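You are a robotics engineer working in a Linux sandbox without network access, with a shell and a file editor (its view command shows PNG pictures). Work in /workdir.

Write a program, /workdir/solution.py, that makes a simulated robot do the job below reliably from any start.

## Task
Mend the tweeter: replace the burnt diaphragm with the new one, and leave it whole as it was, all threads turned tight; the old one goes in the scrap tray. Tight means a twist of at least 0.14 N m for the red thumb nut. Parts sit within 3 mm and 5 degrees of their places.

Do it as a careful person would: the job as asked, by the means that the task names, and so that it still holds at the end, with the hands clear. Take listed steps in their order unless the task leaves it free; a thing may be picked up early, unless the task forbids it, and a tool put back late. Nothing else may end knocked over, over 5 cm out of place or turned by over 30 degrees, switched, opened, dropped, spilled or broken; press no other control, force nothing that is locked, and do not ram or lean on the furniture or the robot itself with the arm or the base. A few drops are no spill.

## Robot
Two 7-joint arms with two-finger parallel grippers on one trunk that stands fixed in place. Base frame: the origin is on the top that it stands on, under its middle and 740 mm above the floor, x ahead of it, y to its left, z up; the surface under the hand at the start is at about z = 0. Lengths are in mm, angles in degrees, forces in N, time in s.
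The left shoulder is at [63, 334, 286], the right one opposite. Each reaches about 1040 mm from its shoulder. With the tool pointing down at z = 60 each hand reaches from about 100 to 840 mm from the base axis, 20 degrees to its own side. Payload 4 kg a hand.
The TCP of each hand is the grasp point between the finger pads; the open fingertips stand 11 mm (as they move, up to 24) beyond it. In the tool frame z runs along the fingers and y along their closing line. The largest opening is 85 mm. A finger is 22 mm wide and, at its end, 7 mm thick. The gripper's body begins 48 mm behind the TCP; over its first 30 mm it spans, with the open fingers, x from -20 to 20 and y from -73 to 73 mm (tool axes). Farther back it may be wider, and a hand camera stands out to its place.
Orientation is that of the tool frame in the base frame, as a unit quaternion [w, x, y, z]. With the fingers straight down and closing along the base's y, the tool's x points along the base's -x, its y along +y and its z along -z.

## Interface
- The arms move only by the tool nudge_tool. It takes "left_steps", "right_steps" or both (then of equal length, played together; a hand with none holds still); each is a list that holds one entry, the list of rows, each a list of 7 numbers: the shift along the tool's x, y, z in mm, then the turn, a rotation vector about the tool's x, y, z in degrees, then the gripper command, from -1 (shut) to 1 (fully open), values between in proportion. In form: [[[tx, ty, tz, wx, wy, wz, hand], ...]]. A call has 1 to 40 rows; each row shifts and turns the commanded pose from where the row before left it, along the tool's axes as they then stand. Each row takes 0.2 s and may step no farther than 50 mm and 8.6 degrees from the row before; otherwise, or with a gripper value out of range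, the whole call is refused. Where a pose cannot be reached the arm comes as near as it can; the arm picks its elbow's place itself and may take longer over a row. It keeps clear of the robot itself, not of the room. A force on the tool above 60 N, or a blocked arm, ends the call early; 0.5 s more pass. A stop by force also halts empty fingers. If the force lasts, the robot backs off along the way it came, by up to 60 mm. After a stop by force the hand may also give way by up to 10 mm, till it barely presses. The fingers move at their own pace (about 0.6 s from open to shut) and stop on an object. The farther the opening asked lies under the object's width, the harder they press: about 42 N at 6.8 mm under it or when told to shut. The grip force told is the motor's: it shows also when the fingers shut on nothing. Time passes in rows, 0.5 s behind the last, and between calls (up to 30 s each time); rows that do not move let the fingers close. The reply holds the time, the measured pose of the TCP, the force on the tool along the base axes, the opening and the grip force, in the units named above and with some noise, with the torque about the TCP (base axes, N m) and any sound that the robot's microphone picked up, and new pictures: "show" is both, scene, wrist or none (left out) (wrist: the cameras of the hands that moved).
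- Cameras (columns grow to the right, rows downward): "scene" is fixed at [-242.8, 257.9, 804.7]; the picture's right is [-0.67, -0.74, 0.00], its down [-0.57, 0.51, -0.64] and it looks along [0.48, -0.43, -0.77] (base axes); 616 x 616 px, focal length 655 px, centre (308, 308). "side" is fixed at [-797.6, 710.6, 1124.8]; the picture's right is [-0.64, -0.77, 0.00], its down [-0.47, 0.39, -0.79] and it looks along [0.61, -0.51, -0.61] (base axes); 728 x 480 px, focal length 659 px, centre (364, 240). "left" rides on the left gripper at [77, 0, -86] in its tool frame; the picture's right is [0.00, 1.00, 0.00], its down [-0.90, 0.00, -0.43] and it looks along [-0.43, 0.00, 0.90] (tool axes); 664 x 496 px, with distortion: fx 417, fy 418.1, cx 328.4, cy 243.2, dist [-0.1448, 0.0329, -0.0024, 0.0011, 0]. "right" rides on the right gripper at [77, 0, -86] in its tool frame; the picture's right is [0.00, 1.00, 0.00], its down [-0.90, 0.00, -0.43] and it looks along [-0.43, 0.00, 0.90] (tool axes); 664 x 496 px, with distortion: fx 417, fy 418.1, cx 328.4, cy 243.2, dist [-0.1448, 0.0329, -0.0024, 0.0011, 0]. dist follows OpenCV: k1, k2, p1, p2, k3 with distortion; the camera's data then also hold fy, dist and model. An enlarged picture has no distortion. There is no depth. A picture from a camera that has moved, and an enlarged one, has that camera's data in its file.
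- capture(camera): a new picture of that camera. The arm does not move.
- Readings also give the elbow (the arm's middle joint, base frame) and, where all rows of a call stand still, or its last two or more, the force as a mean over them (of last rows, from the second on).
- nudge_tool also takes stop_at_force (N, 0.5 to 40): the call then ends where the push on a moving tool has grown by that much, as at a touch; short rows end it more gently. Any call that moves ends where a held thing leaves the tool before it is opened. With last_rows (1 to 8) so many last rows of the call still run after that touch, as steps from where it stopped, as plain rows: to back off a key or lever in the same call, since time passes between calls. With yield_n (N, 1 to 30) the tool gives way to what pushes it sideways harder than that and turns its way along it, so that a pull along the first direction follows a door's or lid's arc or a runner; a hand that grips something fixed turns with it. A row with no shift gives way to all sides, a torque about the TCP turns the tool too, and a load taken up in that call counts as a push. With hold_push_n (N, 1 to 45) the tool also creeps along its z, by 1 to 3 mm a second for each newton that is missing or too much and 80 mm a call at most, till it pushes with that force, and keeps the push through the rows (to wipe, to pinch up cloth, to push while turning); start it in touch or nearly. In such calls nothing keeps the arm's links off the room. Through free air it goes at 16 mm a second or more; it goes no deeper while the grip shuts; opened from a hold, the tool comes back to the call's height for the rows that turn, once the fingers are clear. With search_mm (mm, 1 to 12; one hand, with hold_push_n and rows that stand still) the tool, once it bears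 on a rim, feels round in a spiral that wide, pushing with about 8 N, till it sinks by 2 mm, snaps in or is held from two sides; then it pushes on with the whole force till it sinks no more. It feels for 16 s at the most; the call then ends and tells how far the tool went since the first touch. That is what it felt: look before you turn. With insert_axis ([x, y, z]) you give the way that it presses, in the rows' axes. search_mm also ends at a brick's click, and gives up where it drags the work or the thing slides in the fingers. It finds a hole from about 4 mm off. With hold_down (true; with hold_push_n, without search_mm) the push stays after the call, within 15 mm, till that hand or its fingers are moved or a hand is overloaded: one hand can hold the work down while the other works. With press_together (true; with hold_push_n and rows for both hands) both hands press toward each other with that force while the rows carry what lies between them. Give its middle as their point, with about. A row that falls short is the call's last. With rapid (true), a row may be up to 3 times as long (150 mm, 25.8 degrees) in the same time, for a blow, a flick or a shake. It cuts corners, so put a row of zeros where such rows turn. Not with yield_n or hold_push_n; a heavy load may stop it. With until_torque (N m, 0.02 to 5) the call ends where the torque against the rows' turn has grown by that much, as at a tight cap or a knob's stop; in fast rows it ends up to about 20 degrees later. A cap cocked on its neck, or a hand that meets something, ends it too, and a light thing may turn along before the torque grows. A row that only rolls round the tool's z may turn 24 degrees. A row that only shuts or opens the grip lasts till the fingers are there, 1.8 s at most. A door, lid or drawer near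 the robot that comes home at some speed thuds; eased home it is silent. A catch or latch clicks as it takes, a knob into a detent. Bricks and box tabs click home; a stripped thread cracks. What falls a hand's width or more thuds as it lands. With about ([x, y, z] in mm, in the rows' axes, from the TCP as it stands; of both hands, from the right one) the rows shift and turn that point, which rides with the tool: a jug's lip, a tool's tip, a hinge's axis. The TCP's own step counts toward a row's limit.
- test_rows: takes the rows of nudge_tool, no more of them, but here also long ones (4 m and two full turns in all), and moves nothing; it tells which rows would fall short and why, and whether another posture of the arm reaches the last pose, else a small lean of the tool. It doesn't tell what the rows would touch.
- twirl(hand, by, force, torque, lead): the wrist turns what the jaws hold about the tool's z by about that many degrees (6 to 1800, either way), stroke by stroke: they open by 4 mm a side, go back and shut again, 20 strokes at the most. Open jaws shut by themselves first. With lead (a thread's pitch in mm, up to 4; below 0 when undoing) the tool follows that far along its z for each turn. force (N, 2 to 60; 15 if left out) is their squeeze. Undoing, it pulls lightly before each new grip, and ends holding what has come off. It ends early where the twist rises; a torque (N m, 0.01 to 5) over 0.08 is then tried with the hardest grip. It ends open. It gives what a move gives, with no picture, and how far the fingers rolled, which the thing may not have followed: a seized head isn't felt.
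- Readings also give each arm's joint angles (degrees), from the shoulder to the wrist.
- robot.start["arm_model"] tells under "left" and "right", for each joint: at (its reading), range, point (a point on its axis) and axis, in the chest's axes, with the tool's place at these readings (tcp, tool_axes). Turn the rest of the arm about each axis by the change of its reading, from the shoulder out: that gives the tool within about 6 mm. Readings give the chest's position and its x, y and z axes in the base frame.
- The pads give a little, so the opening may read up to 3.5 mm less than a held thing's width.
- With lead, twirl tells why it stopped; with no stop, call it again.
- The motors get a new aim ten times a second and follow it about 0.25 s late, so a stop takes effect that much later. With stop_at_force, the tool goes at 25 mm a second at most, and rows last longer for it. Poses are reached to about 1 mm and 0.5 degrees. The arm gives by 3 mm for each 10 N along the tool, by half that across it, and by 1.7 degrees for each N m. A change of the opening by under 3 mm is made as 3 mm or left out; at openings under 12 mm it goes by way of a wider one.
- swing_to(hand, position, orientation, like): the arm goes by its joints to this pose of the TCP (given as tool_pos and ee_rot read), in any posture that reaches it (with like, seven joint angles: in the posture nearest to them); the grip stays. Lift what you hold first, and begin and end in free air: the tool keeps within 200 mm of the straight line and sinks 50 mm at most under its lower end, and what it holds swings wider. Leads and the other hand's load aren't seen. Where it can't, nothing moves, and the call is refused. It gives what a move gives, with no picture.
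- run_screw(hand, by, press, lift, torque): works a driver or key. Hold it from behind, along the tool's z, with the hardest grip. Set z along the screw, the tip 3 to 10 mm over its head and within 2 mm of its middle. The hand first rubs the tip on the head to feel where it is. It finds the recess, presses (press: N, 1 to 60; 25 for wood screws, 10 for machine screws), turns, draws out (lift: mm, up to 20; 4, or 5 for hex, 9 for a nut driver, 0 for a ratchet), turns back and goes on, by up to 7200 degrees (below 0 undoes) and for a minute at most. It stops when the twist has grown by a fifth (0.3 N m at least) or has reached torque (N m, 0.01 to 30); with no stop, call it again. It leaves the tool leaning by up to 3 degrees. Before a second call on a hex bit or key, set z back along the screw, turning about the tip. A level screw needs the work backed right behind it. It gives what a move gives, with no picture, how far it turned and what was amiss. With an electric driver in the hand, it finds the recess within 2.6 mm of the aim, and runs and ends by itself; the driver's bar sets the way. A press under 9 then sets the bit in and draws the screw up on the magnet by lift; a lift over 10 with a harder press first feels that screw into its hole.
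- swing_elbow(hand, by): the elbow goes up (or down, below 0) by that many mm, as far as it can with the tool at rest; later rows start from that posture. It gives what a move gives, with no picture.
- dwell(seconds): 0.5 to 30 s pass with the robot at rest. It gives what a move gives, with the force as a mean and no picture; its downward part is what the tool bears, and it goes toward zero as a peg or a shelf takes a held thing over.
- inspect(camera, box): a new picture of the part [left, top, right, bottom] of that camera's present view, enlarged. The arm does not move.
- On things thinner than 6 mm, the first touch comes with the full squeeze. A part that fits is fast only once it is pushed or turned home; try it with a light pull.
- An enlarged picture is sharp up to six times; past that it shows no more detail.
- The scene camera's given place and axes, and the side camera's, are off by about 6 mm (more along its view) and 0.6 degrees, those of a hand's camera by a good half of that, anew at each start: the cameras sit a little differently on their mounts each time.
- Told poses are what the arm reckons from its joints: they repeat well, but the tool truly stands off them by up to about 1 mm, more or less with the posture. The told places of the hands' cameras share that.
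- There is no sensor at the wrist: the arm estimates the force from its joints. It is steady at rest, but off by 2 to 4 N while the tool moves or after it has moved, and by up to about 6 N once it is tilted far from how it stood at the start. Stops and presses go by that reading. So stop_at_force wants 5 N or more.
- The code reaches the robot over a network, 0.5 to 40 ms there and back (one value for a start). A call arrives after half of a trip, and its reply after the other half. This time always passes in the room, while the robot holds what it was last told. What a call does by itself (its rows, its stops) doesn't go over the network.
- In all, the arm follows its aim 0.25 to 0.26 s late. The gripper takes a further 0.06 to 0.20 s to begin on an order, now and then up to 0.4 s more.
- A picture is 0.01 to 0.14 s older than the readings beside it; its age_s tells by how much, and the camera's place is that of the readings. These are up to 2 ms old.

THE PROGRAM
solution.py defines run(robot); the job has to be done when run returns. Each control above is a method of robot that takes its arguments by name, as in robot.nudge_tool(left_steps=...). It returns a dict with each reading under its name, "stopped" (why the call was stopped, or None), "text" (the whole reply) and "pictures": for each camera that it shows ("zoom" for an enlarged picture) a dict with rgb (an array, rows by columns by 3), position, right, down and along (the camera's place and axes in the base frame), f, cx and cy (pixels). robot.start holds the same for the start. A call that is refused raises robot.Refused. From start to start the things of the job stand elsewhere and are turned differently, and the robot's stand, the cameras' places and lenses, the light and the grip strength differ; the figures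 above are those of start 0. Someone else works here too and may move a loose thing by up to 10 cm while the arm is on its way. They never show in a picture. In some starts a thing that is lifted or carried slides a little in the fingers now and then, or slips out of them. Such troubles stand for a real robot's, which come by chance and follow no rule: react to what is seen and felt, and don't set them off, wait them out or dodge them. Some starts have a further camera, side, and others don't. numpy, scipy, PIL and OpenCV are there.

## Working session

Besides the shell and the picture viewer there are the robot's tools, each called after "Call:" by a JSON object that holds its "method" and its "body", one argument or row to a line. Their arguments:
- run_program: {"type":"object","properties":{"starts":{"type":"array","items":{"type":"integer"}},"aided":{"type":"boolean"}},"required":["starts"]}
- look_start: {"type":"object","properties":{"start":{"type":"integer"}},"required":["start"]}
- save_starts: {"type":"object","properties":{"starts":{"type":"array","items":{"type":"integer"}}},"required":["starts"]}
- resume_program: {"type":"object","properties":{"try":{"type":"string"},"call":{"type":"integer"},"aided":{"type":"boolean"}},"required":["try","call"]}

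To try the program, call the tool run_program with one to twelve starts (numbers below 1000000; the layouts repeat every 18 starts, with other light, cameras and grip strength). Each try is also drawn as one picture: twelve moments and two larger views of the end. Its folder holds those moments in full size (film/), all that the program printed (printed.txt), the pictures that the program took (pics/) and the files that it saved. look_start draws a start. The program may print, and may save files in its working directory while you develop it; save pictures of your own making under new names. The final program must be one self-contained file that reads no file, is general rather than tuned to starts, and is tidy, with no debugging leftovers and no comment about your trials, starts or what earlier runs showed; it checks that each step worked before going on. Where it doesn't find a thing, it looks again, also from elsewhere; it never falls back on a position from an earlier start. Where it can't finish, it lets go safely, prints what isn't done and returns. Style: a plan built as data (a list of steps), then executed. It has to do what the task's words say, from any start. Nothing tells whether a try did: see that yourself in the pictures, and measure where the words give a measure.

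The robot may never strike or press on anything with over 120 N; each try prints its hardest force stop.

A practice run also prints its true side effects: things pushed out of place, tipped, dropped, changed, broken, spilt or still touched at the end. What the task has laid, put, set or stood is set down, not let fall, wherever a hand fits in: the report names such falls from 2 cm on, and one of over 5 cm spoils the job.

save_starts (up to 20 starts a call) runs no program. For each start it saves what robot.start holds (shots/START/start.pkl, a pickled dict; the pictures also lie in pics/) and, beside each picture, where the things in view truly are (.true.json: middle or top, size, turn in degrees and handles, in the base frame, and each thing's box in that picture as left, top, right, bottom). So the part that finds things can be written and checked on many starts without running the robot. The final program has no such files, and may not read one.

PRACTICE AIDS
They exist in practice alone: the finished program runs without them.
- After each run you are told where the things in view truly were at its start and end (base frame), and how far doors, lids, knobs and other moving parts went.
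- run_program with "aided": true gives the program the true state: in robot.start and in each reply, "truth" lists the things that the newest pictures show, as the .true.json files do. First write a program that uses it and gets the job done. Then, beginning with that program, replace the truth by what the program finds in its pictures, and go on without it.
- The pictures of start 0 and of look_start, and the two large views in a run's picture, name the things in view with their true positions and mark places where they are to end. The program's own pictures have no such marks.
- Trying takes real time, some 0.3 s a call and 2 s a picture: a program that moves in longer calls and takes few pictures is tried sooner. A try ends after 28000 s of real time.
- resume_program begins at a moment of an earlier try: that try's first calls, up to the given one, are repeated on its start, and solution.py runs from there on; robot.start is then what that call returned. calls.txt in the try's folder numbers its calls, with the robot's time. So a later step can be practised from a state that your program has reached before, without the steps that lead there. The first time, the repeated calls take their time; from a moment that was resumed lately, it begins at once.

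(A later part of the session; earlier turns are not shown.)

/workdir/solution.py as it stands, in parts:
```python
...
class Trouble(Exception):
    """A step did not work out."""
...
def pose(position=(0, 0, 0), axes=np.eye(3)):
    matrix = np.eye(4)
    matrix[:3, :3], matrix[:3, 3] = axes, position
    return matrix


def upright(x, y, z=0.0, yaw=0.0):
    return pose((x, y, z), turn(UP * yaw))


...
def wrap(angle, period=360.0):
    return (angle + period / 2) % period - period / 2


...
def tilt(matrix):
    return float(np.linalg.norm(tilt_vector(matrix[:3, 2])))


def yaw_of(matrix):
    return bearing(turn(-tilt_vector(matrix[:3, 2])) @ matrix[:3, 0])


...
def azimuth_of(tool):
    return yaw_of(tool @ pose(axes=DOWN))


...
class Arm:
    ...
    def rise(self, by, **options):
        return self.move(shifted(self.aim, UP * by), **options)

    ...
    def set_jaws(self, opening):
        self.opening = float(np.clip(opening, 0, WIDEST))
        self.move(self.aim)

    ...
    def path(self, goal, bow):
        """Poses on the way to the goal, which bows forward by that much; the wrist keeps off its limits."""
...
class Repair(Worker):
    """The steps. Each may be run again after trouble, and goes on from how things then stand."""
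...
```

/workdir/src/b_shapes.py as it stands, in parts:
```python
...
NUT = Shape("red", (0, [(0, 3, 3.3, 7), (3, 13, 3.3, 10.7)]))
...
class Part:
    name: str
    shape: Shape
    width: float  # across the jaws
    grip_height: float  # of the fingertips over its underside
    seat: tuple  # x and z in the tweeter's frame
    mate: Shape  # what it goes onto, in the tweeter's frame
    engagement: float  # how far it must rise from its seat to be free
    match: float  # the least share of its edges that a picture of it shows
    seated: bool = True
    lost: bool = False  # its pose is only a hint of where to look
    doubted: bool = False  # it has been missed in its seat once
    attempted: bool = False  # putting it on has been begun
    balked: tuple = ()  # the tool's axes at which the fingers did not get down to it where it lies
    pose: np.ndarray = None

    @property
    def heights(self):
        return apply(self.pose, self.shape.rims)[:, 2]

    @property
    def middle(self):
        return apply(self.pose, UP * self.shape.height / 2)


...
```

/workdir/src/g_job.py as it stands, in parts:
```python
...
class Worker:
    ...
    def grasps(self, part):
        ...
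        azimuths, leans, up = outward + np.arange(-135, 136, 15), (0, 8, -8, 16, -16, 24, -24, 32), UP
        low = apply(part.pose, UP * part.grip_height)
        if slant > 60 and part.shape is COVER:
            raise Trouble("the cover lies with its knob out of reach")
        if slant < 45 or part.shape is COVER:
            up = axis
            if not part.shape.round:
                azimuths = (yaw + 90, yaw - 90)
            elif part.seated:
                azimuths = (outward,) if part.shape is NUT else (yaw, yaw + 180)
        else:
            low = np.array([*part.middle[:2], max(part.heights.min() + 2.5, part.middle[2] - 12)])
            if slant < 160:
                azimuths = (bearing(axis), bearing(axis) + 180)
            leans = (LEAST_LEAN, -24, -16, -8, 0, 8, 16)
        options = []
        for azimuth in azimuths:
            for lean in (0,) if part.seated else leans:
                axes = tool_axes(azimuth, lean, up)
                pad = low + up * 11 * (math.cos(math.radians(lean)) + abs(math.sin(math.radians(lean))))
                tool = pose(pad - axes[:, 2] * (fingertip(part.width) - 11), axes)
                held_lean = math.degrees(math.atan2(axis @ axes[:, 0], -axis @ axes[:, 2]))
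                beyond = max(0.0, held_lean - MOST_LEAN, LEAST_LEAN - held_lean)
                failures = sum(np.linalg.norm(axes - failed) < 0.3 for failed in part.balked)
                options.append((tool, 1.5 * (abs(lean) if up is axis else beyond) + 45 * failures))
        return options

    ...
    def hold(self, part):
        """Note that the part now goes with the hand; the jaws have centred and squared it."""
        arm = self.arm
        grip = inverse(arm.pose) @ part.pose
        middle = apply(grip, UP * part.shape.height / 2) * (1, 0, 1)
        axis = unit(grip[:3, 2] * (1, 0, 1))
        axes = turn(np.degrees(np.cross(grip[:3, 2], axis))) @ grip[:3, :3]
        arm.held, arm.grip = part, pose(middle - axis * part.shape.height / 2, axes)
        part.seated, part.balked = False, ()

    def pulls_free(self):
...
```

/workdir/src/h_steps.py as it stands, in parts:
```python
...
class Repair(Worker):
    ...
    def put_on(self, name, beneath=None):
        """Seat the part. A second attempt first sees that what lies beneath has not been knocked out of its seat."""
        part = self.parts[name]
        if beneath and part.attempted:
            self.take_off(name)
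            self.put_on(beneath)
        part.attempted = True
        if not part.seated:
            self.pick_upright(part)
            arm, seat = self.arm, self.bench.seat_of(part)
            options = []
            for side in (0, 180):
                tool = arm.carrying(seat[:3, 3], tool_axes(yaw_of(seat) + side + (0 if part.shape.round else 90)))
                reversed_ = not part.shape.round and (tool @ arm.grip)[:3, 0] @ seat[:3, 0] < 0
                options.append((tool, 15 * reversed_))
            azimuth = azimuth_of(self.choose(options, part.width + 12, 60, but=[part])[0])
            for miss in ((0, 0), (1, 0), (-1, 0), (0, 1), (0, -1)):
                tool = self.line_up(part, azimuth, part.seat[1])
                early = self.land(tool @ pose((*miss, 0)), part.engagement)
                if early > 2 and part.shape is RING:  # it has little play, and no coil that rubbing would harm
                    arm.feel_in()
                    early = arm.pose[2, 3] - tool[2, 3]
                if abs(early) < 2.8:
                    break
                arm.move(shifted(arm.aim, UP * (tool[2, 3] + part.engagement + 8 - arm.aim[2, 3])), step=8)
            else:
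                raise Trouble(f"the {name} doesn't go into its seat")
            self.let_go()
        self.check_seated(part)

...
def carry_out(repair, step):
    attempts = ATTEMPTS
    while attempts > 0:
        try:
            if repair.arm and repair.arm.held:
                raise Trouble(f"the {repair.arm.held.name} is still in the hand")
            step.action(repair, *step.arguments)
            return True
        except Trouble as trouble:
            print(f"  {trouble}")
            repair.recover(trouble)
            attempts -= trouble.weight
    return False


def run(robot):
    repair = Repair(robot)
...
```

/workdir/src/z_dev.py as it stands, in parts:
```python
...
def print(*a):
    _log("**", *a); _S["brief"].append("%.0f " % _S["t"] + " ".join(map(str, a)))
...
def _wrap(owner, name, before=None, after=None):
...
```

```bash
cd /workdir; ls runs/021_start226; ls w bak; cat w/build; cat src/z_dev.py; grep -h "^  " runs/01[359]_*/printed.txt runs/021_*/printed.txt | grep -v "^   " | sed 's/[0-9.-]\+/N/g' | sort | uniq -c | sort -rn | head -30; ls -ld --time-style=full-iso runs/021_start226 runs/021_start237 runs/020_start137; ls -l --time-style=full-iso bak/v8/final.py
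```

```text
calls.txt
film
film.png
pics
printed.txt
solution.py
bak:
v2
v3
v4
v5
v6
v7
v8

w:
a.png
base.py
base2.py
build
drop.py
drop2.py
dv.py
e1.py
e2.py
e3.py
e4.py
e5.py
e6.py
e7.py
e8.py
e9.py
ed.py
kin.py
lands.py
lg
lying.pkl
m0.png
m1.png
m2.png
main.py
mont.py
o.png
s203.png
s204.png
s205.png
s207.png
s212.png
sheet.png
sheet.py
show.py
st.py
t1.py
t10.py
t11.py
t12.py
t13.py
t14.py
t2.py
t20.py
t3.py
t4.py
t5.py
t6.py
t7.py
t8.py
t9.py
unused.py
#!/bin/bash
cd /workdir
if [ "$1" = final ]; then cat src/[a-y]_*.py > solution.py; else cat src/[a-z]_*.py $1 > solution.py; fi
python3 -m py_compile solution.py && wc -l solution.py


# ================================================================ DEV ONLY
import time as _time, traceback as _tb, sys as _sys, builtins as _b
np.set_printoptions(precision=1, suppress=True, linewidth=220)
_LOG = open("log.txt", "w", buffering=1)
_S = {"t": 0.0, "truth": {}, "n": 0, "brief": [], "pic": 0}
def _log(*a): _b.print("%6.1f #%d" % (_S["t"], _S["n"]), *a, file=_LOG)
def print(*a):
    _log("**", *a); _S["brief"].append("%.0f " % _S["t"] + " ".join(map(str, a)))
def _p(m): return "None" if m is None else "%s yaw %.1f tilt %.1f" % (m[:3, 3].round(2).tolist(), yaw_of(m), tilt(m))
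def _true(*names):
    for k, v in _S["truth"].items():
        if any(n in k for n in names):
            for t in v: _log("      TRUE", k, t.get("centre", t.get("top")), t.get("yaw"), t.get("tilt"), t.get("foot_top_z"))
class _Spy:
    def __init__(s, robot): s.r = robot; s.start = robot.start; s.Refused = robot.Refused
    def __getattr__(s, name):
        def f(**k):
            _S["n"] += 1
            o = getattr(s.r, name)(**k)
            _S["t"] = o.get("time", _S["t"])
            d = {}
            for t in o.get("truth") or (): d.setdefault(t["name"], []).append(t)
            _S["truth"].update(d)
            h = k.get("hand") or ("left" if "left_steps" in k else "right" if "right_steps" in k else None)
            x = [l[:150] for l in o["text"].split("\n") if not l.startswith(("left_", "right_", "chest", "time", "stops so")) and "allow a turn" not in l and "row's line" not in l]
            if h and name != "test_rows":
                q = o[h + "_joint angles"]; rows = k.get(h + "_steps", [[]])[0]
                _log("   ", name[:5], h[0], len(rows), o[h + "_tool_pos"], "F", o[h + "_wrist_force"], "g", o[h + "_finger_gap"], o[h + "_grip_force"], "q", [round(a) for a in q], "TOUCH" if "row's line" in (o["stopped"] or "") else "", x or "")
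            elif name == "test_rows" and "short" in o["text"]: _log("    test", o["text"][:160])
            elif o.get("pictures"): _log("    pic", name, k)
            return o
        return f
def _wrap(owner, name, before=None, after=None):
    g = globals(); f = g[name] if owner is None else getattr(owner, name)
    def w(*a, **k):
        t = _time.process_time()
        if before: before(*a, **k)
        r = f(*a, **k)
        if after: after(r, *a, **k)
        return r
    if owner is None: g[name] = w
    else: setattr(owner, name, w)
_NAMES = {id(v): k for k, v in globals().items() if isinstance(v, Shape)}
_depth = [0]
def _ref(r, shape, *a, **k):
    if _depth[0] > 1: _depth[0] -= 1
    if _depth[0] != 1: _log("  refine", _NAMES.get(id(shape), "mate"), _p(r[0]), "match %.2f" % r[1])
_wrap(None, "refine", after=_ref)
def _fl0(*a, **k): _depth[0] = 1
def _fl1(r, shape, middle, *a): _depth[0] = 0; _log("  lying", _NAMES.get(id(shape)), "from", middle, _p(r[0]), "match %.2f" % r[1])
_wrap(None, "fit_lying", _fl0, _fl1)
_wrap(None, "calibrate", after=lambda r, s: _log("  calib", r[0].round(2).tolist(), _p(r[1]), "miss %.1f" % r[2]))
for _n in ("spot_tweeter", "spot_tray", "spot_magnet", "spot_part"):
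    _wrap(None, _n, after=lambda r, *a, _n=_n: _log("  " + _n, [("%.2f" % s, p[:3, 3].round().tolist(), round(yaw_of(p))) for s, p in r]))
_KEY = {"first nut": "nut", "second nut": "nut", "cover": "cover", "clamp ring": "ring", "burnt diaphragm": "burnt", "new diaphragm": "new"}
for _n in ("measure", "examine", "check_seated"):
    _wrap(Repair, _n, lambda s, part, *a, _n=_n, **k: _log(" >" + _n, part.name, _p(part.pose)), lambda r, s, part, *a, **k: _true(_KEY[part.name]))
for _n in ("reach_for", "find", "pick_upright"):
    _wrap(Repair, _n, lambda s, part, *a, _n=_n, **k: _log(" >" + _n, part.name))
_wrap(None, "fit_held", _fl0, lambda r, shape, *a: (_depth.__setitem__(0, 0), _log("  held", _NAMES.get(id(shape)), "match %.2f" % r[1])))
_wrap(Repair, "check_grip", lambda s: (0, _log(" >check_grip", _p(s.arm.grip @ pose(axes=DOWN)), "at", _p(s.arm.held.pose))), lambda r, s: (_depth.__setitem__(0, 0), _log("  grip", _p(s.arm.grip @ pose(axes=DOWN)), "lean %.1f" % s.arm.held_lean(), "at", _p(s.arm.held.pose)), _true(_KEY[s.arm.held.name])))
_wrap(Repair, "recover", lambda *a: _depth.__setitem__(0, 0))
_wrap(Repair, "line_up", after=lambda r, s, part, *a: (_log("  line_up", r[:3, 3].round(2).tolist(), "az %.1f" % azimuth_of(r)), _true("magnet", _KEY[part.name])))
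_wrap(Repair, "land", after=lambda r, s, *a: (print if abs(r) > 2.8 else _log)("    land %.2f" % r))
_wrap(Repair, "lower", after=lambda r, *a, **k: _log("  lower %.2f" % r))
_wrap(Repair, "pulls_free", after=lambda r, s: _log("  pull", r))
_wrap(Repair, "stroke_ends", after=lambda r, *a: _log("  ends", r))
_wrap(Repair, "set_aside", lambda s: _log(" >set_aside"))
_wrap(Repair, "approach", after=lambda g, s, *a, **k: _log("  approach", s.arm.side, g[:3, 3], "twist %.0f lean %.0f" % (s.arm.twist(g), tilt(g @ pose(axes=DOWN)))))
_wrap(Repair, "let_go", lambda s: _log("  let_go", s.arm.held.name, _p(s.arm.held.pose)))
def _map(s, name):
    h = np.maximum(s.bench.heights(), s.bench.robot)
    im = cv2.applyColorMap(np.uint8(np.clip(h, 0, 255)), cv2.COLORMAP_JET); im[(h == 0) & s.bench.bare] = (150, 180, 200); im[(h == 0) & ~s.bench.bare] = (120, 120, 120)
    cv2.imwrite(name, im[::-1, ::-1])
_run = run
def run(robot):
    t0 = _time.time(); keep = []
    _wrap(Repair, "__init__", after=lambda r, s, *a: keep.append(s))
    _wrap(Repair, "set_aside", after=lambda r, s: _map(s, "map.png"))
    try: _run(_Spy(robot))
    except Exception: print(_tb.format_exc()[-900:])
    _b.print("\n".join(l for l in _S["brief"] if not l.split()[1].endswith(".") or l is _S["brief"][-1])[-1500:])
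    _b.print("sim %.0f wall %.0f cpu %.0f calls %d" % (_S["t"], _time.time() - t0, _time.process_time(), _S["n"]))
      4   the first nut slipped out of the fingers
      3   the cover slipped out of the fingers
      2   the cover is nowhere to be seen
      1   the second nut slipped out of the fingers
      1   the jaws did not close on the new diaphragm
      1   the jaws did not close on the cover
      1   the jaws did not close on the clamp ring
      1   the clamp ring doesn't go into its seat
      1   the burnt diaphragm slipped out of the fingers
      1   swing_to was refused: it found no way there; nothing moved
drwxr-xr-x 4 agent agent 4096 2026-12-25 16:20:40.606056703 +0000 runs/020_start137
drwxr-xr-x 4 agent agent 4096 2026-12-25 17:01:23.630145994 +0000 runs/021_start226
drwxr-xr-x 4 agent agent 4096 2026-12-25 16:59:48.002142499 +0000 runs/021_start237
-rw-r--r-- 1 agent agent 81612 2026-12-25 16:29:44.362024628 +0000 bak/v8/final.py
```

```bash
cd /workdir; cat w/drop2.py; python3 - <<'EOF'
import re
def sub(path, old, new):
    s = open(path).read()
    assert s.count(old) == 1, (path, old, s.count(old))
    open(path, "w").write(s.replace(old, new))

sub("src/b_shapes.py",
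"""    pose: np.ndarray = None
""",
"""    side: float = 0.0  # the hand's azimuth in its own frame when it was taken from its seat
    pose: np.ndarray = None
""")

sub("src/g_job.py",
"""            return False
        highest, steepest =""",
"""            return False
        if not part.shape.round and place[:3, 0] @ part.pose[:3, 0] < 0:  # its two ends look alike
            place = place @ upright(0, 0, 0, 180)
        highest, steepest =""")

sub("src/g_job.py",
"""                azimuths = (outward,) if part.shape is NUT else (yaw, yaw + 180)
""",
"""                studs = yaw_of(self.bench.tweeter)
                azimuths = (outward,) if part.shape is NUT else (studs, studs + 180)
""")

sub("src/g_job.py",
"""        for azimuth in azimuths:
            for lean in (0,) if part.seated else leans:
""",
"""        for azimuth in azimuths:
            reverses = not (part.seated or part.shape.round) and abs(wrap(azimuth - yaw - part.side)) > 90
            for lean in (0,) if part.seated else leans:
""")

sub("src/g_job.py",
"""(abs(lean) if up is axis else beyond) + 45 * failures))""",
"""(abs(lean) if up is axis else beyond) + 45 * failures + 30 * reverses))""")

sub("src/g_job.py",
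"""        part.seated, part.balked = False, ()
""",
"""        if part.seated:
            part.side = azimuth_of(arm.pose) - yaw_of(part.pose)
        part.seated, part.balked = False, ()
""")

sub("src/h_steps.py",
"""                reversed_ = not part.shape.round and (tool @ arm.grip)[:3, 0] @ seat[:3, 0] < 0
                options.append((tool, 15 * reversed_))
""",
"""                reverses = not part.shape.round and (tool @ arm.grip)[:3, 0] @ seat[:3, 0] < 0
                options.append((tool, 30 * reverses))
""")
EOF
w/build final; diff bak/v8/final.py solution.py; awk 'length > 120' solution.py; python3 w/unused.py
```

```text
# ---- DEV: let parts fall where they are lined up, to practise the recovery
_LEFT = {"new diaphragm": 1, "clamp ring": 1, "cover": 2}
_line_up = Repair.line_up
def _dropping(s, part, *a):
    r = _line_up(s, part, *a); arm = s.arm
    if _LEFT.get(part.name, 0) > 0:
        _LEFT[part.name] -= 1
        shut, wide = 2 * arm.opening / WIDEST - 1, min(1.0, 2 * (part.width + 10) / WIDEST - 1)
        arm.note(arm.call("nudge_tool", **{f"{arm.side}_steps": [[[0] * 6 + [wide]] * 3 + [[0] * 6 + [shut]]]}))
        arm.held = None; part.lost = True
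        raise Trouble(f"DROPPED {part.name}")
    return r
Repair.line_up = _dropping
_wrap(Repair, "examine", after=lambda r, s, part, *a: r and print("    found", part.name[:5], (part.middle - s.bench.tweeter[:3, 3]).round().tolist(), "tilt %.0f" % tilt(part.pose), "seated" if part.seated else ""))
1694 solution.py
202a203
>     side: float = 0.0  # the hand's azimuth in its own frame when it was taken from its seat
1174a1176,1177
>         if not part.shape.round and place[:3, 0] @ part.pose[:3, 0] < 0:  # its two ends look alike
>             place = place @ upright(0, 0, 0, 180)
1219c1222,1223
<                 azimuths = (outward,) if part.shape is NUT else (yaw, yaw + 180)
---
>                 studs = yaw_of(self.bench.tweeter)
>                 azimuths = (outward,) if part.shape is NUT else (studs, studs + 180)
1226a1231
>             reverses = not (part.seated or part.shape.round) and abs(wrap(azimuth - yaw - part.side)) > 90
1234c1239
<                 options.append((tool, 1.5 * (abs(lean) if up is axis else beyond) + 45 * failures))
---
>                 options.append((tool, 1.5 * (abs(lean) if up is axis else beyond) + 45 * failures + 30 * reverses))
1287a1293,1294
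>         if part.seated:
>             part.side = azimuth_of(arm.pose) - yaw_of(part.pose)
1551,1552c1558,1559
<                 reversed_ = not part.shape.round and (tool @ arm.grip)[:3, 0] @ seat[:3, 0] < 0
<                 options.append((tool, 15 * reversed_))
---
>                 reverses = not part.shape.round and (tool @ arm.grip)[:3, 0] @ seat[:3, 0] < 0
>                 options.append((tool, 30 * reverses))
never loaded ['__init__', 'run', '_']
[]
```

```bash
cd /workdir; mkdir -p bak/v9; cp solution.py bak/v9/final.py; cp -r src bak/v9/; python3 - <<'EOF'
import json,glob,os
for d in sorted(glob.glob('shots/*'), key=lambda p:int(os.path.basename(p)))[:40]:
    fs=glob.glob(d+'/pics/*.true.json')
    out=None
    for f in fs:
        j=json.load(open(f))
        things=j if isinstance(j,list) else j.get('things', j)
        for t in things:
            if isinstance(t,dict) and 'cover' in t.get('name',''): out=(t.get('centre'),t.get('yaw'))
    print(os.path.basename(d), out)
EOF
cat > w/drop3.py <<'EOF'

# ---- DEV: let parts go again just after lifting them, so that they are found in their seats
_LEFT = {"cover": 1, "clamp ring": 1, "burnt diaphragm": 1}
_hold = Repair.hold
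def _dropping(s, part):
    was = part.seated
    _hold(s, part); arm = s.arm
    if was and _LEFT.get(part.name, 0) > 0:
        _LEFT[part.name] -= 1
        arm.rise(2)
        arm.held = None; part.lost = True
        arm.set_jaws(part.width + 10)
        raise Trouble(f"DROPPED {part.name}")
Repair.hold = _dropping
_wrap(Repair, "examine", after=lambda r, s, part, *a: r and print("    found", part.name[:5], (part.middle - s.bench.tweeter[:3, 3]).round().tolist(), "tilt %.0f" % tilt(part.pose), "seated" if part.seated else ""))
EOF
w/build w/drop3.py
```

```text
0 ([172.0, -103.0, 75.0], -114.0)
1 ([371.0, -168.0, 75.0], -30.0)
2 ([396.0, -60.0, 75.0], -59.0)
3 ([409.0, -186.0, 75.0], 9.0)
4 ([212.0, -113.0, 75.0], -36.0)
5 ([457.0, -64.0, 75.0], -73.0)
6 ([190.0, -61.0, 75.0], -71.0)
7 ([173.0, -149.0, 75.0], -80.0)
8 ([170.0, -95.0, 75.0], -112.0)
9 ([197.0, -17.0, 75.0], -97.0)
10 ([213.0, -110.0, 75.0], -67.0)
11 ([429.0, -95.0, 75.0], -59.0)
12 ([234.0, -159.0, 75.0], -104.0)
13 ([479.0, -47.0, 75.0], 31.0)
14 ([177.0, -23.0, 75.0], -97.0)
15 ([418.0, -41.0, 75.0], 37.0)
16 ([205.0, -34.0, 75.0], -123.0)
17 ([423.0, -221.0, 75.0], -34.0)
1794 solution.py
```

Call:
{"method": "run_program", "body": {
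  "starts": [5,7,9,10,12,3],
  "aided": true
}}

```text
start 5: the program ran to its end; ended at 933 s after 457 calls; force stops 0; side effects: none; picture: runs/022_start5/film.png
truly, at the start (base frame, mm): tweeter magnet middle [457.0, -64.0, 43.0], turned -73.0 degrees; new diaphragm middle [660.0, -24.0, 15.0], turned 118.0 degrees; tweeter cover middle [457.0, -64.0, 75.0], turned -73.0 degrees; red thumb nut middle [472.0, -111.0, 85.0], turned -73.0 degrees; red thumb nut middle [442.0, -17.0, 85.0], turned -73.0 degrees; scrap tray top [167.0, -122.0, 4.0], turned -29.0 degrees; tweeter leaflet middle [367.0, 190.0, 133.0], turned -7.0 degrees; spares board middle [654.0, -109.0, 4.0], turned 9.0 degrees
truly, at the end (base frame, mm): tweeter magnet middle [455.0, -64.0, 43.0], turned -72.0 degrees; new diaphragm middle [455.0, -64.0, 59.0], turned -162.0 degrees; tweeter cover middle [455.0, -63.0, 75.0], turned -72.0 degrees; red thumb nut middle [471.0, -110.0, 85.0], turned 134.0 degrees; red thumb nut middle [440.0, -17.0, 85.0], turned 117.0 degrees; burnt diaphragm middle [170.0, -124.0, 14.0], turned -117.0 degrees; scrap tray top [168.0, -121.0, 4.0], turned -29.0 degrees; cable reeler supply drum middle [220.0, 630.0, 290.0], turned to 0.0 degrees (shut 0.0, open 360.0); tweeter leaflet middle [367.0, 190.0, 133.0], turned -7.0 degrees; scrap tray middle [168.0, -121.0, 15.0], turned -29.0 degrees; spares board middle [654.0, -109.0, 4.0], turned 9.0 degrees
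truly, parts that move: cable reeler supply drum turns from 0 (shut) to 360 (open) degrees: 0 at the start, 0 to 0 on the way, 0 at the end
56     found new d [203.0, 40.0, 13.0] tilt 14 
296   DROPPED cover
304     found cover [0.0, 1.0, 75.0] tilt 0 seated
365   DROPPED clamp ring
375     found clamp [1.0, 1.0, 67.0] tilt 0 seated
423   DROPPED burnt diaphragm
433     found burnt [-0.0, -0.0, 58.0] tilt 0 seated
933 The tweeter is mended.
sim 933 wall 1552 cpu 142 calls 457

start 7: the program ran to its end; ended at 988 s after 500 calls; force stops 0; side effects: none; picture: runs/022_start7/film.png
truly, at the start (base frame, mm): tweeter magnet middle [173.0, -149.0, 43.0], turned -80.0 degrees; new diaphragm middle [189.0, -396.0, 14.0], turned -16.0 degrees; tweeter cover middle [173.0, -149.0, 75.0], turned -80.0 degrees; red thumb nut middle [182.0, -197.0, 85.0], turned -80.0 degrees; red thumb nut middle [165.0, -100.0, 85.0], turned -80.0 degrees; scrap tray top [264.0, 143.0, 4.0], turned -101.0 degrees; tweeter leaflet middle [557.0, -77.0, 133.0], turned -102.0 degrees; teal t-shirt middle [380.0, -582.0, 48.0], its own corners (two of the hem, then the upper outer ends) [[372.0, -488.0, 7.0], [400.0, -592.0, 6.0], [251.0, -501.0, 16.0], [440.0, -513.0, 5.0]], the middle of its top edge [348.0, -692.0, 9.0], 12% lying open; spares board middle [264.0, -332.0, 4.0], turned -94.0 degrees; scrap tray middle [264.0, 143.0, 15.0], turned -101.0 degrees
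truly, at the end (base frame, mm): tweeter magnet middle [173.0, -148.0, 43.0], turned -80.0 degrees; new diaphragm middle [173.0, -148.0, 60.0], turned 29.0 degrees; tweeter cover middle [173.0, -149.0, 75.0], turned -80.0 degrees; red thumb nut middle [182.0, -197.0, 85.0], turned 132.0 degrees; red thumb nut middle [165.0, -100.0, 85.0], turned 103.0 degrees; burnt diaphragm middle [266.0, 142.0, 14.0], turned -43.0 degrees; scrap tray top [264.0, 143.0, 4.0], turned -101.0 degrees; blue shorts middle [103.0, -593.0, 90.0], its own corners (two of the hem, then the upper outer ends) [[123.0, -549.0, 67.0], [-26.0, -567.0, 25.0], [-7.0, -662.0, 33.0], [136.0, -669.0, 24.0]], the middle of its top edge [35.0, -605.0, 40.0], 18% lying open; scrap tray middle [264.0, 143.0, 15.0], turned -101.0 degrees; spares board middle [264.0, -332.0, 4.0], turned -94.0 degrees; beige shorts middle [100.0, -584.0, 30.0], its own corners (two of the hem, then the upper outer ends) [[109.0, -538.0, 5.0], [-23.0, -548.0, 5.0], [-20.0, -652.0, 9.0], [129.0, -677.0, 6.0]], the middle of its top edge [23.0, -604.0, 5.0], 18% lying open; teal t-shirt middle [380.0, -582.0, 48.0], its own corners (two of the hem, then the upper outer ends) [[372.0, -488.0, 7.0], [400.0, -592.0, 6.0], [251.0, -501.0, 16.0], [440.0, -513.0, 5.0]], the middle of its top edge [348.0, -692.0, 9.0], 12% lying open
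89     found new d [16.0, -248.0, 12.0] tilt 12 
366   DROPPED cover
377     found cover [-0.0, 0.0, 74.0] tilt 0 seated
436   DROPPED clamp ring
444     found clamp [-1.0, -0.0, 66.0] tilt 0 seated
496   DROPPED burnt diaphragm
504     found burnt [-1.0, 1.0, 58.0] tilt 0 seated
988 The tweeter is mended.
sim 988 wall 1697 cpu 154 calls 500

start 9: the program ran to its end; ended at 949 s after 463 calls; force stops 0; side effects: none; picture: runs/022_start9/film.png
truly, at the start (base frame, mm): tweeter magnet middle [197.0, -17.0, 43.0], turned -97.0 degrees; new diaphragm middle [239.0, -302.0, 18.0], turned 110.0 degrees; tweeter cover middle [197.0, -17.0, 75.0], turned -97.0 degrees; red thumb nut middle [191.0, -65.0, 85.0], turned -97.0 degrees; red thumb nut middle [203.0, 32.0, 85.0], turned -97.0 degrees; scrap tray top [202.0, 163.0, 4.0], turned -105.0 degrees; tweeter leaflet middle [536.0, 32.0, 133.0], turned -102.0 degrees; spares board middle [283.0, -274.0, 4.0], turned -79.0 degrees; scrap tray middle [202.0, 163.0, 15.0], turned -105.0 degrees
truly, at the end (base frame, mm): tweeter magnet middle [197.0, -17.0, 43.0], turned -97.0 degrees; new diaphragm middle [197.0, -17.0, 59.0], turned 83.0 degrees; tweeter cover middle [197.0, -18.0, 75.0], turned -98.0 degrees; red thumb nut middle [191.0, -66.0, 85.0], turned 102.0 degrees; red thumb nut middle [203.0, 31.0, 85.0], turned 88.0 degrees; burnt diaphragm middle [203.0, 163.0, 14.0], turned -37.0 degrees; scrap tray top [203.0, 163.0, 4.0], turned -105.0 degrees; scrap tray middle [203.0, 163.0, 15.0], turned -105.0 degrees; blue shorts middle [103.0, -593.0, 90.0], its own corners (two of the hem, then the upper outer ends) [[123.0, -549.0, 67.0], [-26.0, -567.0, 25.0], [-7.0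, -662.0, 33.0], [136.0, -669.0, 24.0]], the middle of its top edge [35.0, -605.0, 40.0], 18% lying open; beige shorts middle [100.0, -584.0, 30.0], its own corners (two of the hem, then the upper outer ends) [[109.0, -538.0, 5.0], [-23.0, -548.0, 5.0], [-20.0, -652.0, 9.0], [129.0, -677.0, 6.0]], the middle of its top edge [23.0, -604.0, 5.0], 18% lying open; teal t-shirt middle [380.0, -582.0, 48.0], its own corners (two of the hem, then the upper outer ends) [[372.0, -488.0, 7.0], [400.0, -592.0, 6.0], [251.0, -501.0, 16.0], [440.0, -513.0, 5.0]], the middle of its top edge [348.0, -692.0, 9.0], 12% lying open; tweeter leaflet middle [536.0, 32.0, 133.0], turned -102.0 degrees
56     found new d [42.0, -286.0, 16.0] tilt 0 
317   DROPPED cover
326     found cover [-0.0, 0.0, 74.0] tilt 0 seated
383   DROPPED clamp ring
391     found clamp [1.0, -1.0, 67.0] tilt 0 seated
438   DROPPED burnt diaphragm
446     found burnt [1.0, -0.0, 58.0] tilt 0 seated
502     found burnt [7.0, 180.0, 12.0] tilt 0 
568     land 4.87
949 The tweeter is mended.
sim 949 wall 1631 cpu 158 calls 463

start 10: the program ran to its end; ended at 914 s after 457 calls; force stops 0; side effects: none; picture: runs/022_start10/film.png
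truly, at the start (base frame, mm): tweeter magnet middle [213.0, -110.0, 43.0], turned -67.0 degrees; new diaphragm middle [328.0, -268.0, 15.0], turned 0.0 degrees; tweeter cover middle [213.0, -110.0, 75.0], turned -67.0 degrees; red thumb nut middle [232.0, -155.0, 85.0], turned -67.0 degrees; red thumb nut middle [195.0, -64.0, 85.0], turned -67.0 degrees; scrap tray top [277.0, 136.0, 4.0], turned -88.0 degrees; tweeter leaflet middle [560.0, -73.0, 133.0], turned -104.0 degrees; teal t-shirt middle [381.0, -582.0, 48.0], its own corners (two of the hem, then the upper outer ends) [[373.0, -488.0, 7.0], [400.0, -592.0, 6.0], [252.0, -501.0, 16.0], [440.0, -513.0, 5.0]], the middle of its top edge [349.0, -692.0, 9.0], 12% lying open; spares board middle [255.0, -307.0, 4.0], turned -79.0 degrees; scrap tray middle [277.0, 136.0, 15.0], turned -88.0 degrees; cable reeler supply drum middle [980.0, 130.0, 290.0], turned to 0.0 degrees (shut 0.0, open 360.0)
truly, at the end (base frame, mm): tweeter magnet middle [213.0, -110.0, 43.0], turned -68.0 degrees; new diaphragm middle [212.0, -110.0, 60.0], turned -1.0 degrees; tweeter cover middle [212.0, -110.0, 75.0], turned -68.0 degrees; red thumb nut middle [232.0, -155.0, 85.0], turned 140.0 degrees; red thumb nut middle [194.0, -65.0, 85.0], turned 112.0 degrees; burnt diaphragm middle [275.0, 135.0, 14.0], turned -42.0 degrees; scrap tray top [277.0, 136.0, 4.0], turned -88.0 degrees; blue shorts middle [103.0, -593.0, 90.0], its own corners (two of the hem, then the upper outer ends) [[123.0, -549.0, 67.0], [-26.0, -567.0, 25.0], [-7.0, -662.0, 33.0], [136.0, -669.0, 24.0]], the middle of its top edge [35.0, -605.0, 40.0], 18% lying open; scrap tray middle [277.0, 136.0, 15.0], turned -88.0 degrees; spares board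 middle [255.0, -307.0, 4.0], turned -79.0 degrees; beige shorts middle [101.0, -583.0, 30.0], its own corners (two of the hem, then the upper outer ends) [[109.0, -538.0, 5.0], [-22.0, -548.0, 5.0], [-20.0, -652.0, 9.0], [129.0, -677.0, 6.0]], the middle of its top edge [23.0, -604.0, 5.0], 18% lying open; teal t-shirt middle [381.0, -582.0, 48.0], its own corners (two of the hem, then the upper outer ends) [[373.0, -488.0, 7.0], [400.0, -592.0, 6.0], [252.0, -501.0, 16.0], [440.0, -513.0, 5.0]], the middle of its top edge [349.0, -692.0, 9.0], 12% lying open; tweeter leaflet middle [560.0, -73.0, 133.0], turned -104.0 degrees
truly, parts that move: cable reeler supply drum turns from 0 (shut) to 360 (open) degrees: 0 at the start, 0 to 0 on the way, 0 at the end
56     found new d [114.0, -159.0, 14.0] tilt 16 
300   DROPPED cover
310     found cover [-0.0, -0.0, 75.0] tilt 0 seated
373   DROPPED clamp ring
381     found clamp [0.0, -0.0, 66.0] tilt 0 seated
429   DROPPED burnt diaphragm
437     found burnt [-0.0, -0.0, 57.0] tilt 0 seated
914 The tweeter is mended.
sim 914 wall 1623 cpu 144 calls 457

start 12: the program ran to its end; ended at 1433 s after 687 calls; force stops 0; side effects: none; picture: runs/022_start12/film.png
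truly, at the start (base frame, mm): tweeter magnet middle [234.0, -159.0, 43.0], turned -104.0 degrees; new diaphragm middle [237.0, -382.0, 18.0], turned -11.0 degrees; tweeter cover middle [234.0, -159.0, 75.0], turned -104.0 degrees; red thumb nut middle [223.0, -207.0, 85.0], turned -104.0 degrees; red thumb nut middle [246.0, -111.0, 85.0], turned -104.0 degrees; scrap tray top [277.0, 154.0, 4.0], turned -68.0 degrees; teal t-shirt middle [381.0, -582.0, 48.0], its own corners (two of the hem, then the upper outer ends) [[373.0, -488.0, 7.0], [400.0, -592.0, 6.0], [252.0, -501.0, 16.0], [440.0, -513.0, 5.0]], the middle of its top edge [349.0, -692.0, 9.0], 12% lying open; tweeter leaflet middle [507.0, -35.0, 133.0], turned -83.0 degrees; spares board middle [262.0, -340.0, 4.0], turned -93.0 degrees; blue shorts middle [103.0, -593.0, 90.0], its own corners (two of the hem, then the upper outer ends) [[123.0, -549.0, 67.0], [-26.0, -567.0, 25.0], [-7.0, -662.0, 33.0], [136.0, -669.0, 24.0]], the middle of its top edge [35.0, -605.0, 40.0], 18% lying open; scrap tray middle [277.0, 154.0, 15.0], turned -68.0 degrees; wash crate middle [218.0, -700.0, 25.0], turned -90.0 degrees
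truly, at the end (base frame, mm): tweeter magnet middle [235.0, -158.0, 43.0], turned -104.0 degrees; tweeter cover middle [235.0, -158.0, 75.0], turned -105.0 degrees; red thumb nut middle [193.0, -233.0, 7.0], turned -73.0 degrees; red thumb nut middle [247.0, -111.0, 85.0], turned 82.0 degrees; burnt diaphragm middle [276.0, 155.0, 14.0], turned -40.0 degrees; scrap tray top [277.0, 154.0, 4.0], turned -68.0 degrees; spares board middle [262.0, -340.0, 4.0], turned -93.0 degrees; tweeter leaflet middle [507.0, -35.0, 133.0], turned -83.0 degrees; beige shorts middle [101.0, -583.0, 30.0], its own corners (two of the hem, then the upper outer ends) [[109.0, -538.0, 5.0], [-22.0, -548.0, 5.0], [-20.0, -652.0, 9.0], [129.0, -677.0, 6.0]], the middle of its top edge [23.0, -604.0, 5.0], 18% lying open; blue shorts middle [103.0, -593.0, 90.0], its own corners (two of the hem, then the upper outer ends) [[123.0, -549.0, 67.0], [-26.0, -567.0, 25.0], [-7.0, -662.0, 33.0], [136.0, -669.0, 24.0]], the middle of its top edge [35.0, -605.0, 40.0], 18% lying open; scrap tray middle [277.0, 154.0, 15.0], turned -68.0 degrees; teal t-shirt middle [381.0, -582.0, 48.0], its own corners (two of the hem, then the upper outer ends) [[373.0, -488.0, 7.0], [400.0, -592.0, 6.0], [252.0, -501.0, 16.0], [440.0, -513.0, 5.0]], the middle of its top edge [349.0, -692.0, 9.0], 12% lying open
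56     found new d [2.0, -223.0, 16.0] tilt 0 
277   the second nut slipped out of the fingers
345     found secon [-44.0, -72.0, 5.0] tilt 177 
375   DROPPED cover
384     found cover [-0.0, 0.0, 75.0] tilt 0 seated
445   DROPPED clamp ring
454     found clamp [-0.0, -0.0, 66.0] tilt 0 seated
505   DROPPED burnt diaphragm
514     found burnt [0.0, -1.0, 58.0] tilt 0 seated
606     found new d [56.0, -156.0, 16.0] tilt 0 
676     land 5.36
982   the fingers met something on their way to the second nut
1101     found secon [-43.0, -74.0, 8.0] tilt 178 
1114   the fingers met something on their way to the second nut
1228     found secon [-43.0, -74.0, 8.0] tilt 178 
1241   the fingers met something on their way to the second nut
1355     found secon [-43.0, -74.0, 7.0] tilt 177 
1367   the fingers met something on their way to the second nut
1375     found secon [-43.0, -74.0, 6.0] tilt 179 
1388   the fingers met something on their way to the second nut
1418     found secon [-43.0, -74.0, 8.0] tilt 179 
1431   the fingers met something on their way to the second nut
1433 Not done: screw the second nut tight; see that the burnt diaphragm is still in the tray; draw the hand back.
sim 1433 wall 2567 cpu 389 calls 687

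start 3: the program ran to its end; ended at 920 s after 457 calls; force stops 0; side effects: none; picture: runs/022_start3/film.png
truly, at the start (base frame, mm): tweeter magnet middle [409.0, -186.0, 43.0], turned 9.0 degrees; new diaphragm middle [568.0, -106.0, 18.0], turned -143.0 degrees; tweeter cover middle [409.0, -186.0, 75.0], turned 9.0 degrees; red thumb nut middle [458.0, -179.0, 85.0], turned 9.0 degrees; red thumb nut middle [361.0, -194.0, 85.0], turned 9.0 degrees; scrap tray top [146.0, -101.0, 4.0], turned 10.0 degrees; tweeter leaflet middle [338.0, 135.0, 133.0], turned 1.0 degrees; spares board middle [623.0, -132.0, 4.0], turned 5.0 degrees; teal t-shirt middle [882.0, 30.0, 48.0], its own corners (two of the hem, then the upper outer ends) [[788.0, 22.0, 7.0], [892.0, 49.0, 6.0], [801.0, -99.0, 16.0], [813.0, 90.0, 5.0]], the middle of its top edge [992.0, -2.0, 9.0], 12% lying open
truly, at the end (base frame, mm): tweeter magnet middle [409.0, -187.0, 43.0], turned 9.0 degrees; new diaphragm middle [409.0, -186.0, 60.0], turned -157.0 degrees; tweeter cover middle [408.0, -187.0, 75.0], turned 9.0 degrees; red thumb nut middle [457.0, -179.0, 85.0], turned -163.0 degrees; red thumb nut middle [360.0, -194.0, 85.0], turned -133.0 degrees; burnt diaphragm middle [154.0, -92.0, 14.0], turned 84.0 degrees; scrap tray top [146.0, -101.0, 4.0], turned 10.0 degrees; cable reeler supply drum middle [170.0, 630.0, 290.0], turned to 0.0 degrees (shut 0.0, open 360.0); cable reeler crank middle [606.0, 630.0, 302.0], turned to 0.0 degrees (shut 0.0, open 360.0); scrap tray middle [146.0, -101.0, 15.0], turned 10.0 degrees; spares board middle [623.0, -132.0, 4.0], turned 5.0 degrees; tweeter leaflet middle [338.0, 135.0, 133.0], turned 1.0 degrees
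truly, parts that move: cable reeler supply drum turns from 0 (shut) to 360 (open) degrees: 0 at the start, 0 to 0 on the way, 0 at the end; cable reeler crank turns from 0 (shut) to 360 (open) degrees: 0 at the start, 0 to 0 on the way, 0 at the end
57     found new d [158.0, 81.0, 15.0] tilt 0 
290   DROPPED cover
300     found cover [-1.0, 0.0, 75.0] tilt 0 seated
363   DROPPED clamp ring
371     found clamp [-1.0, 1.0, 66.0] tilt 0 seated
420   DROPPED burnt diaphragm
428     found burnt [0.0, 0.0, 57.0] tilt 0 seated
920 The tweeter is mended.
sim 920 wall 1611 cpu 141 calls 457
```

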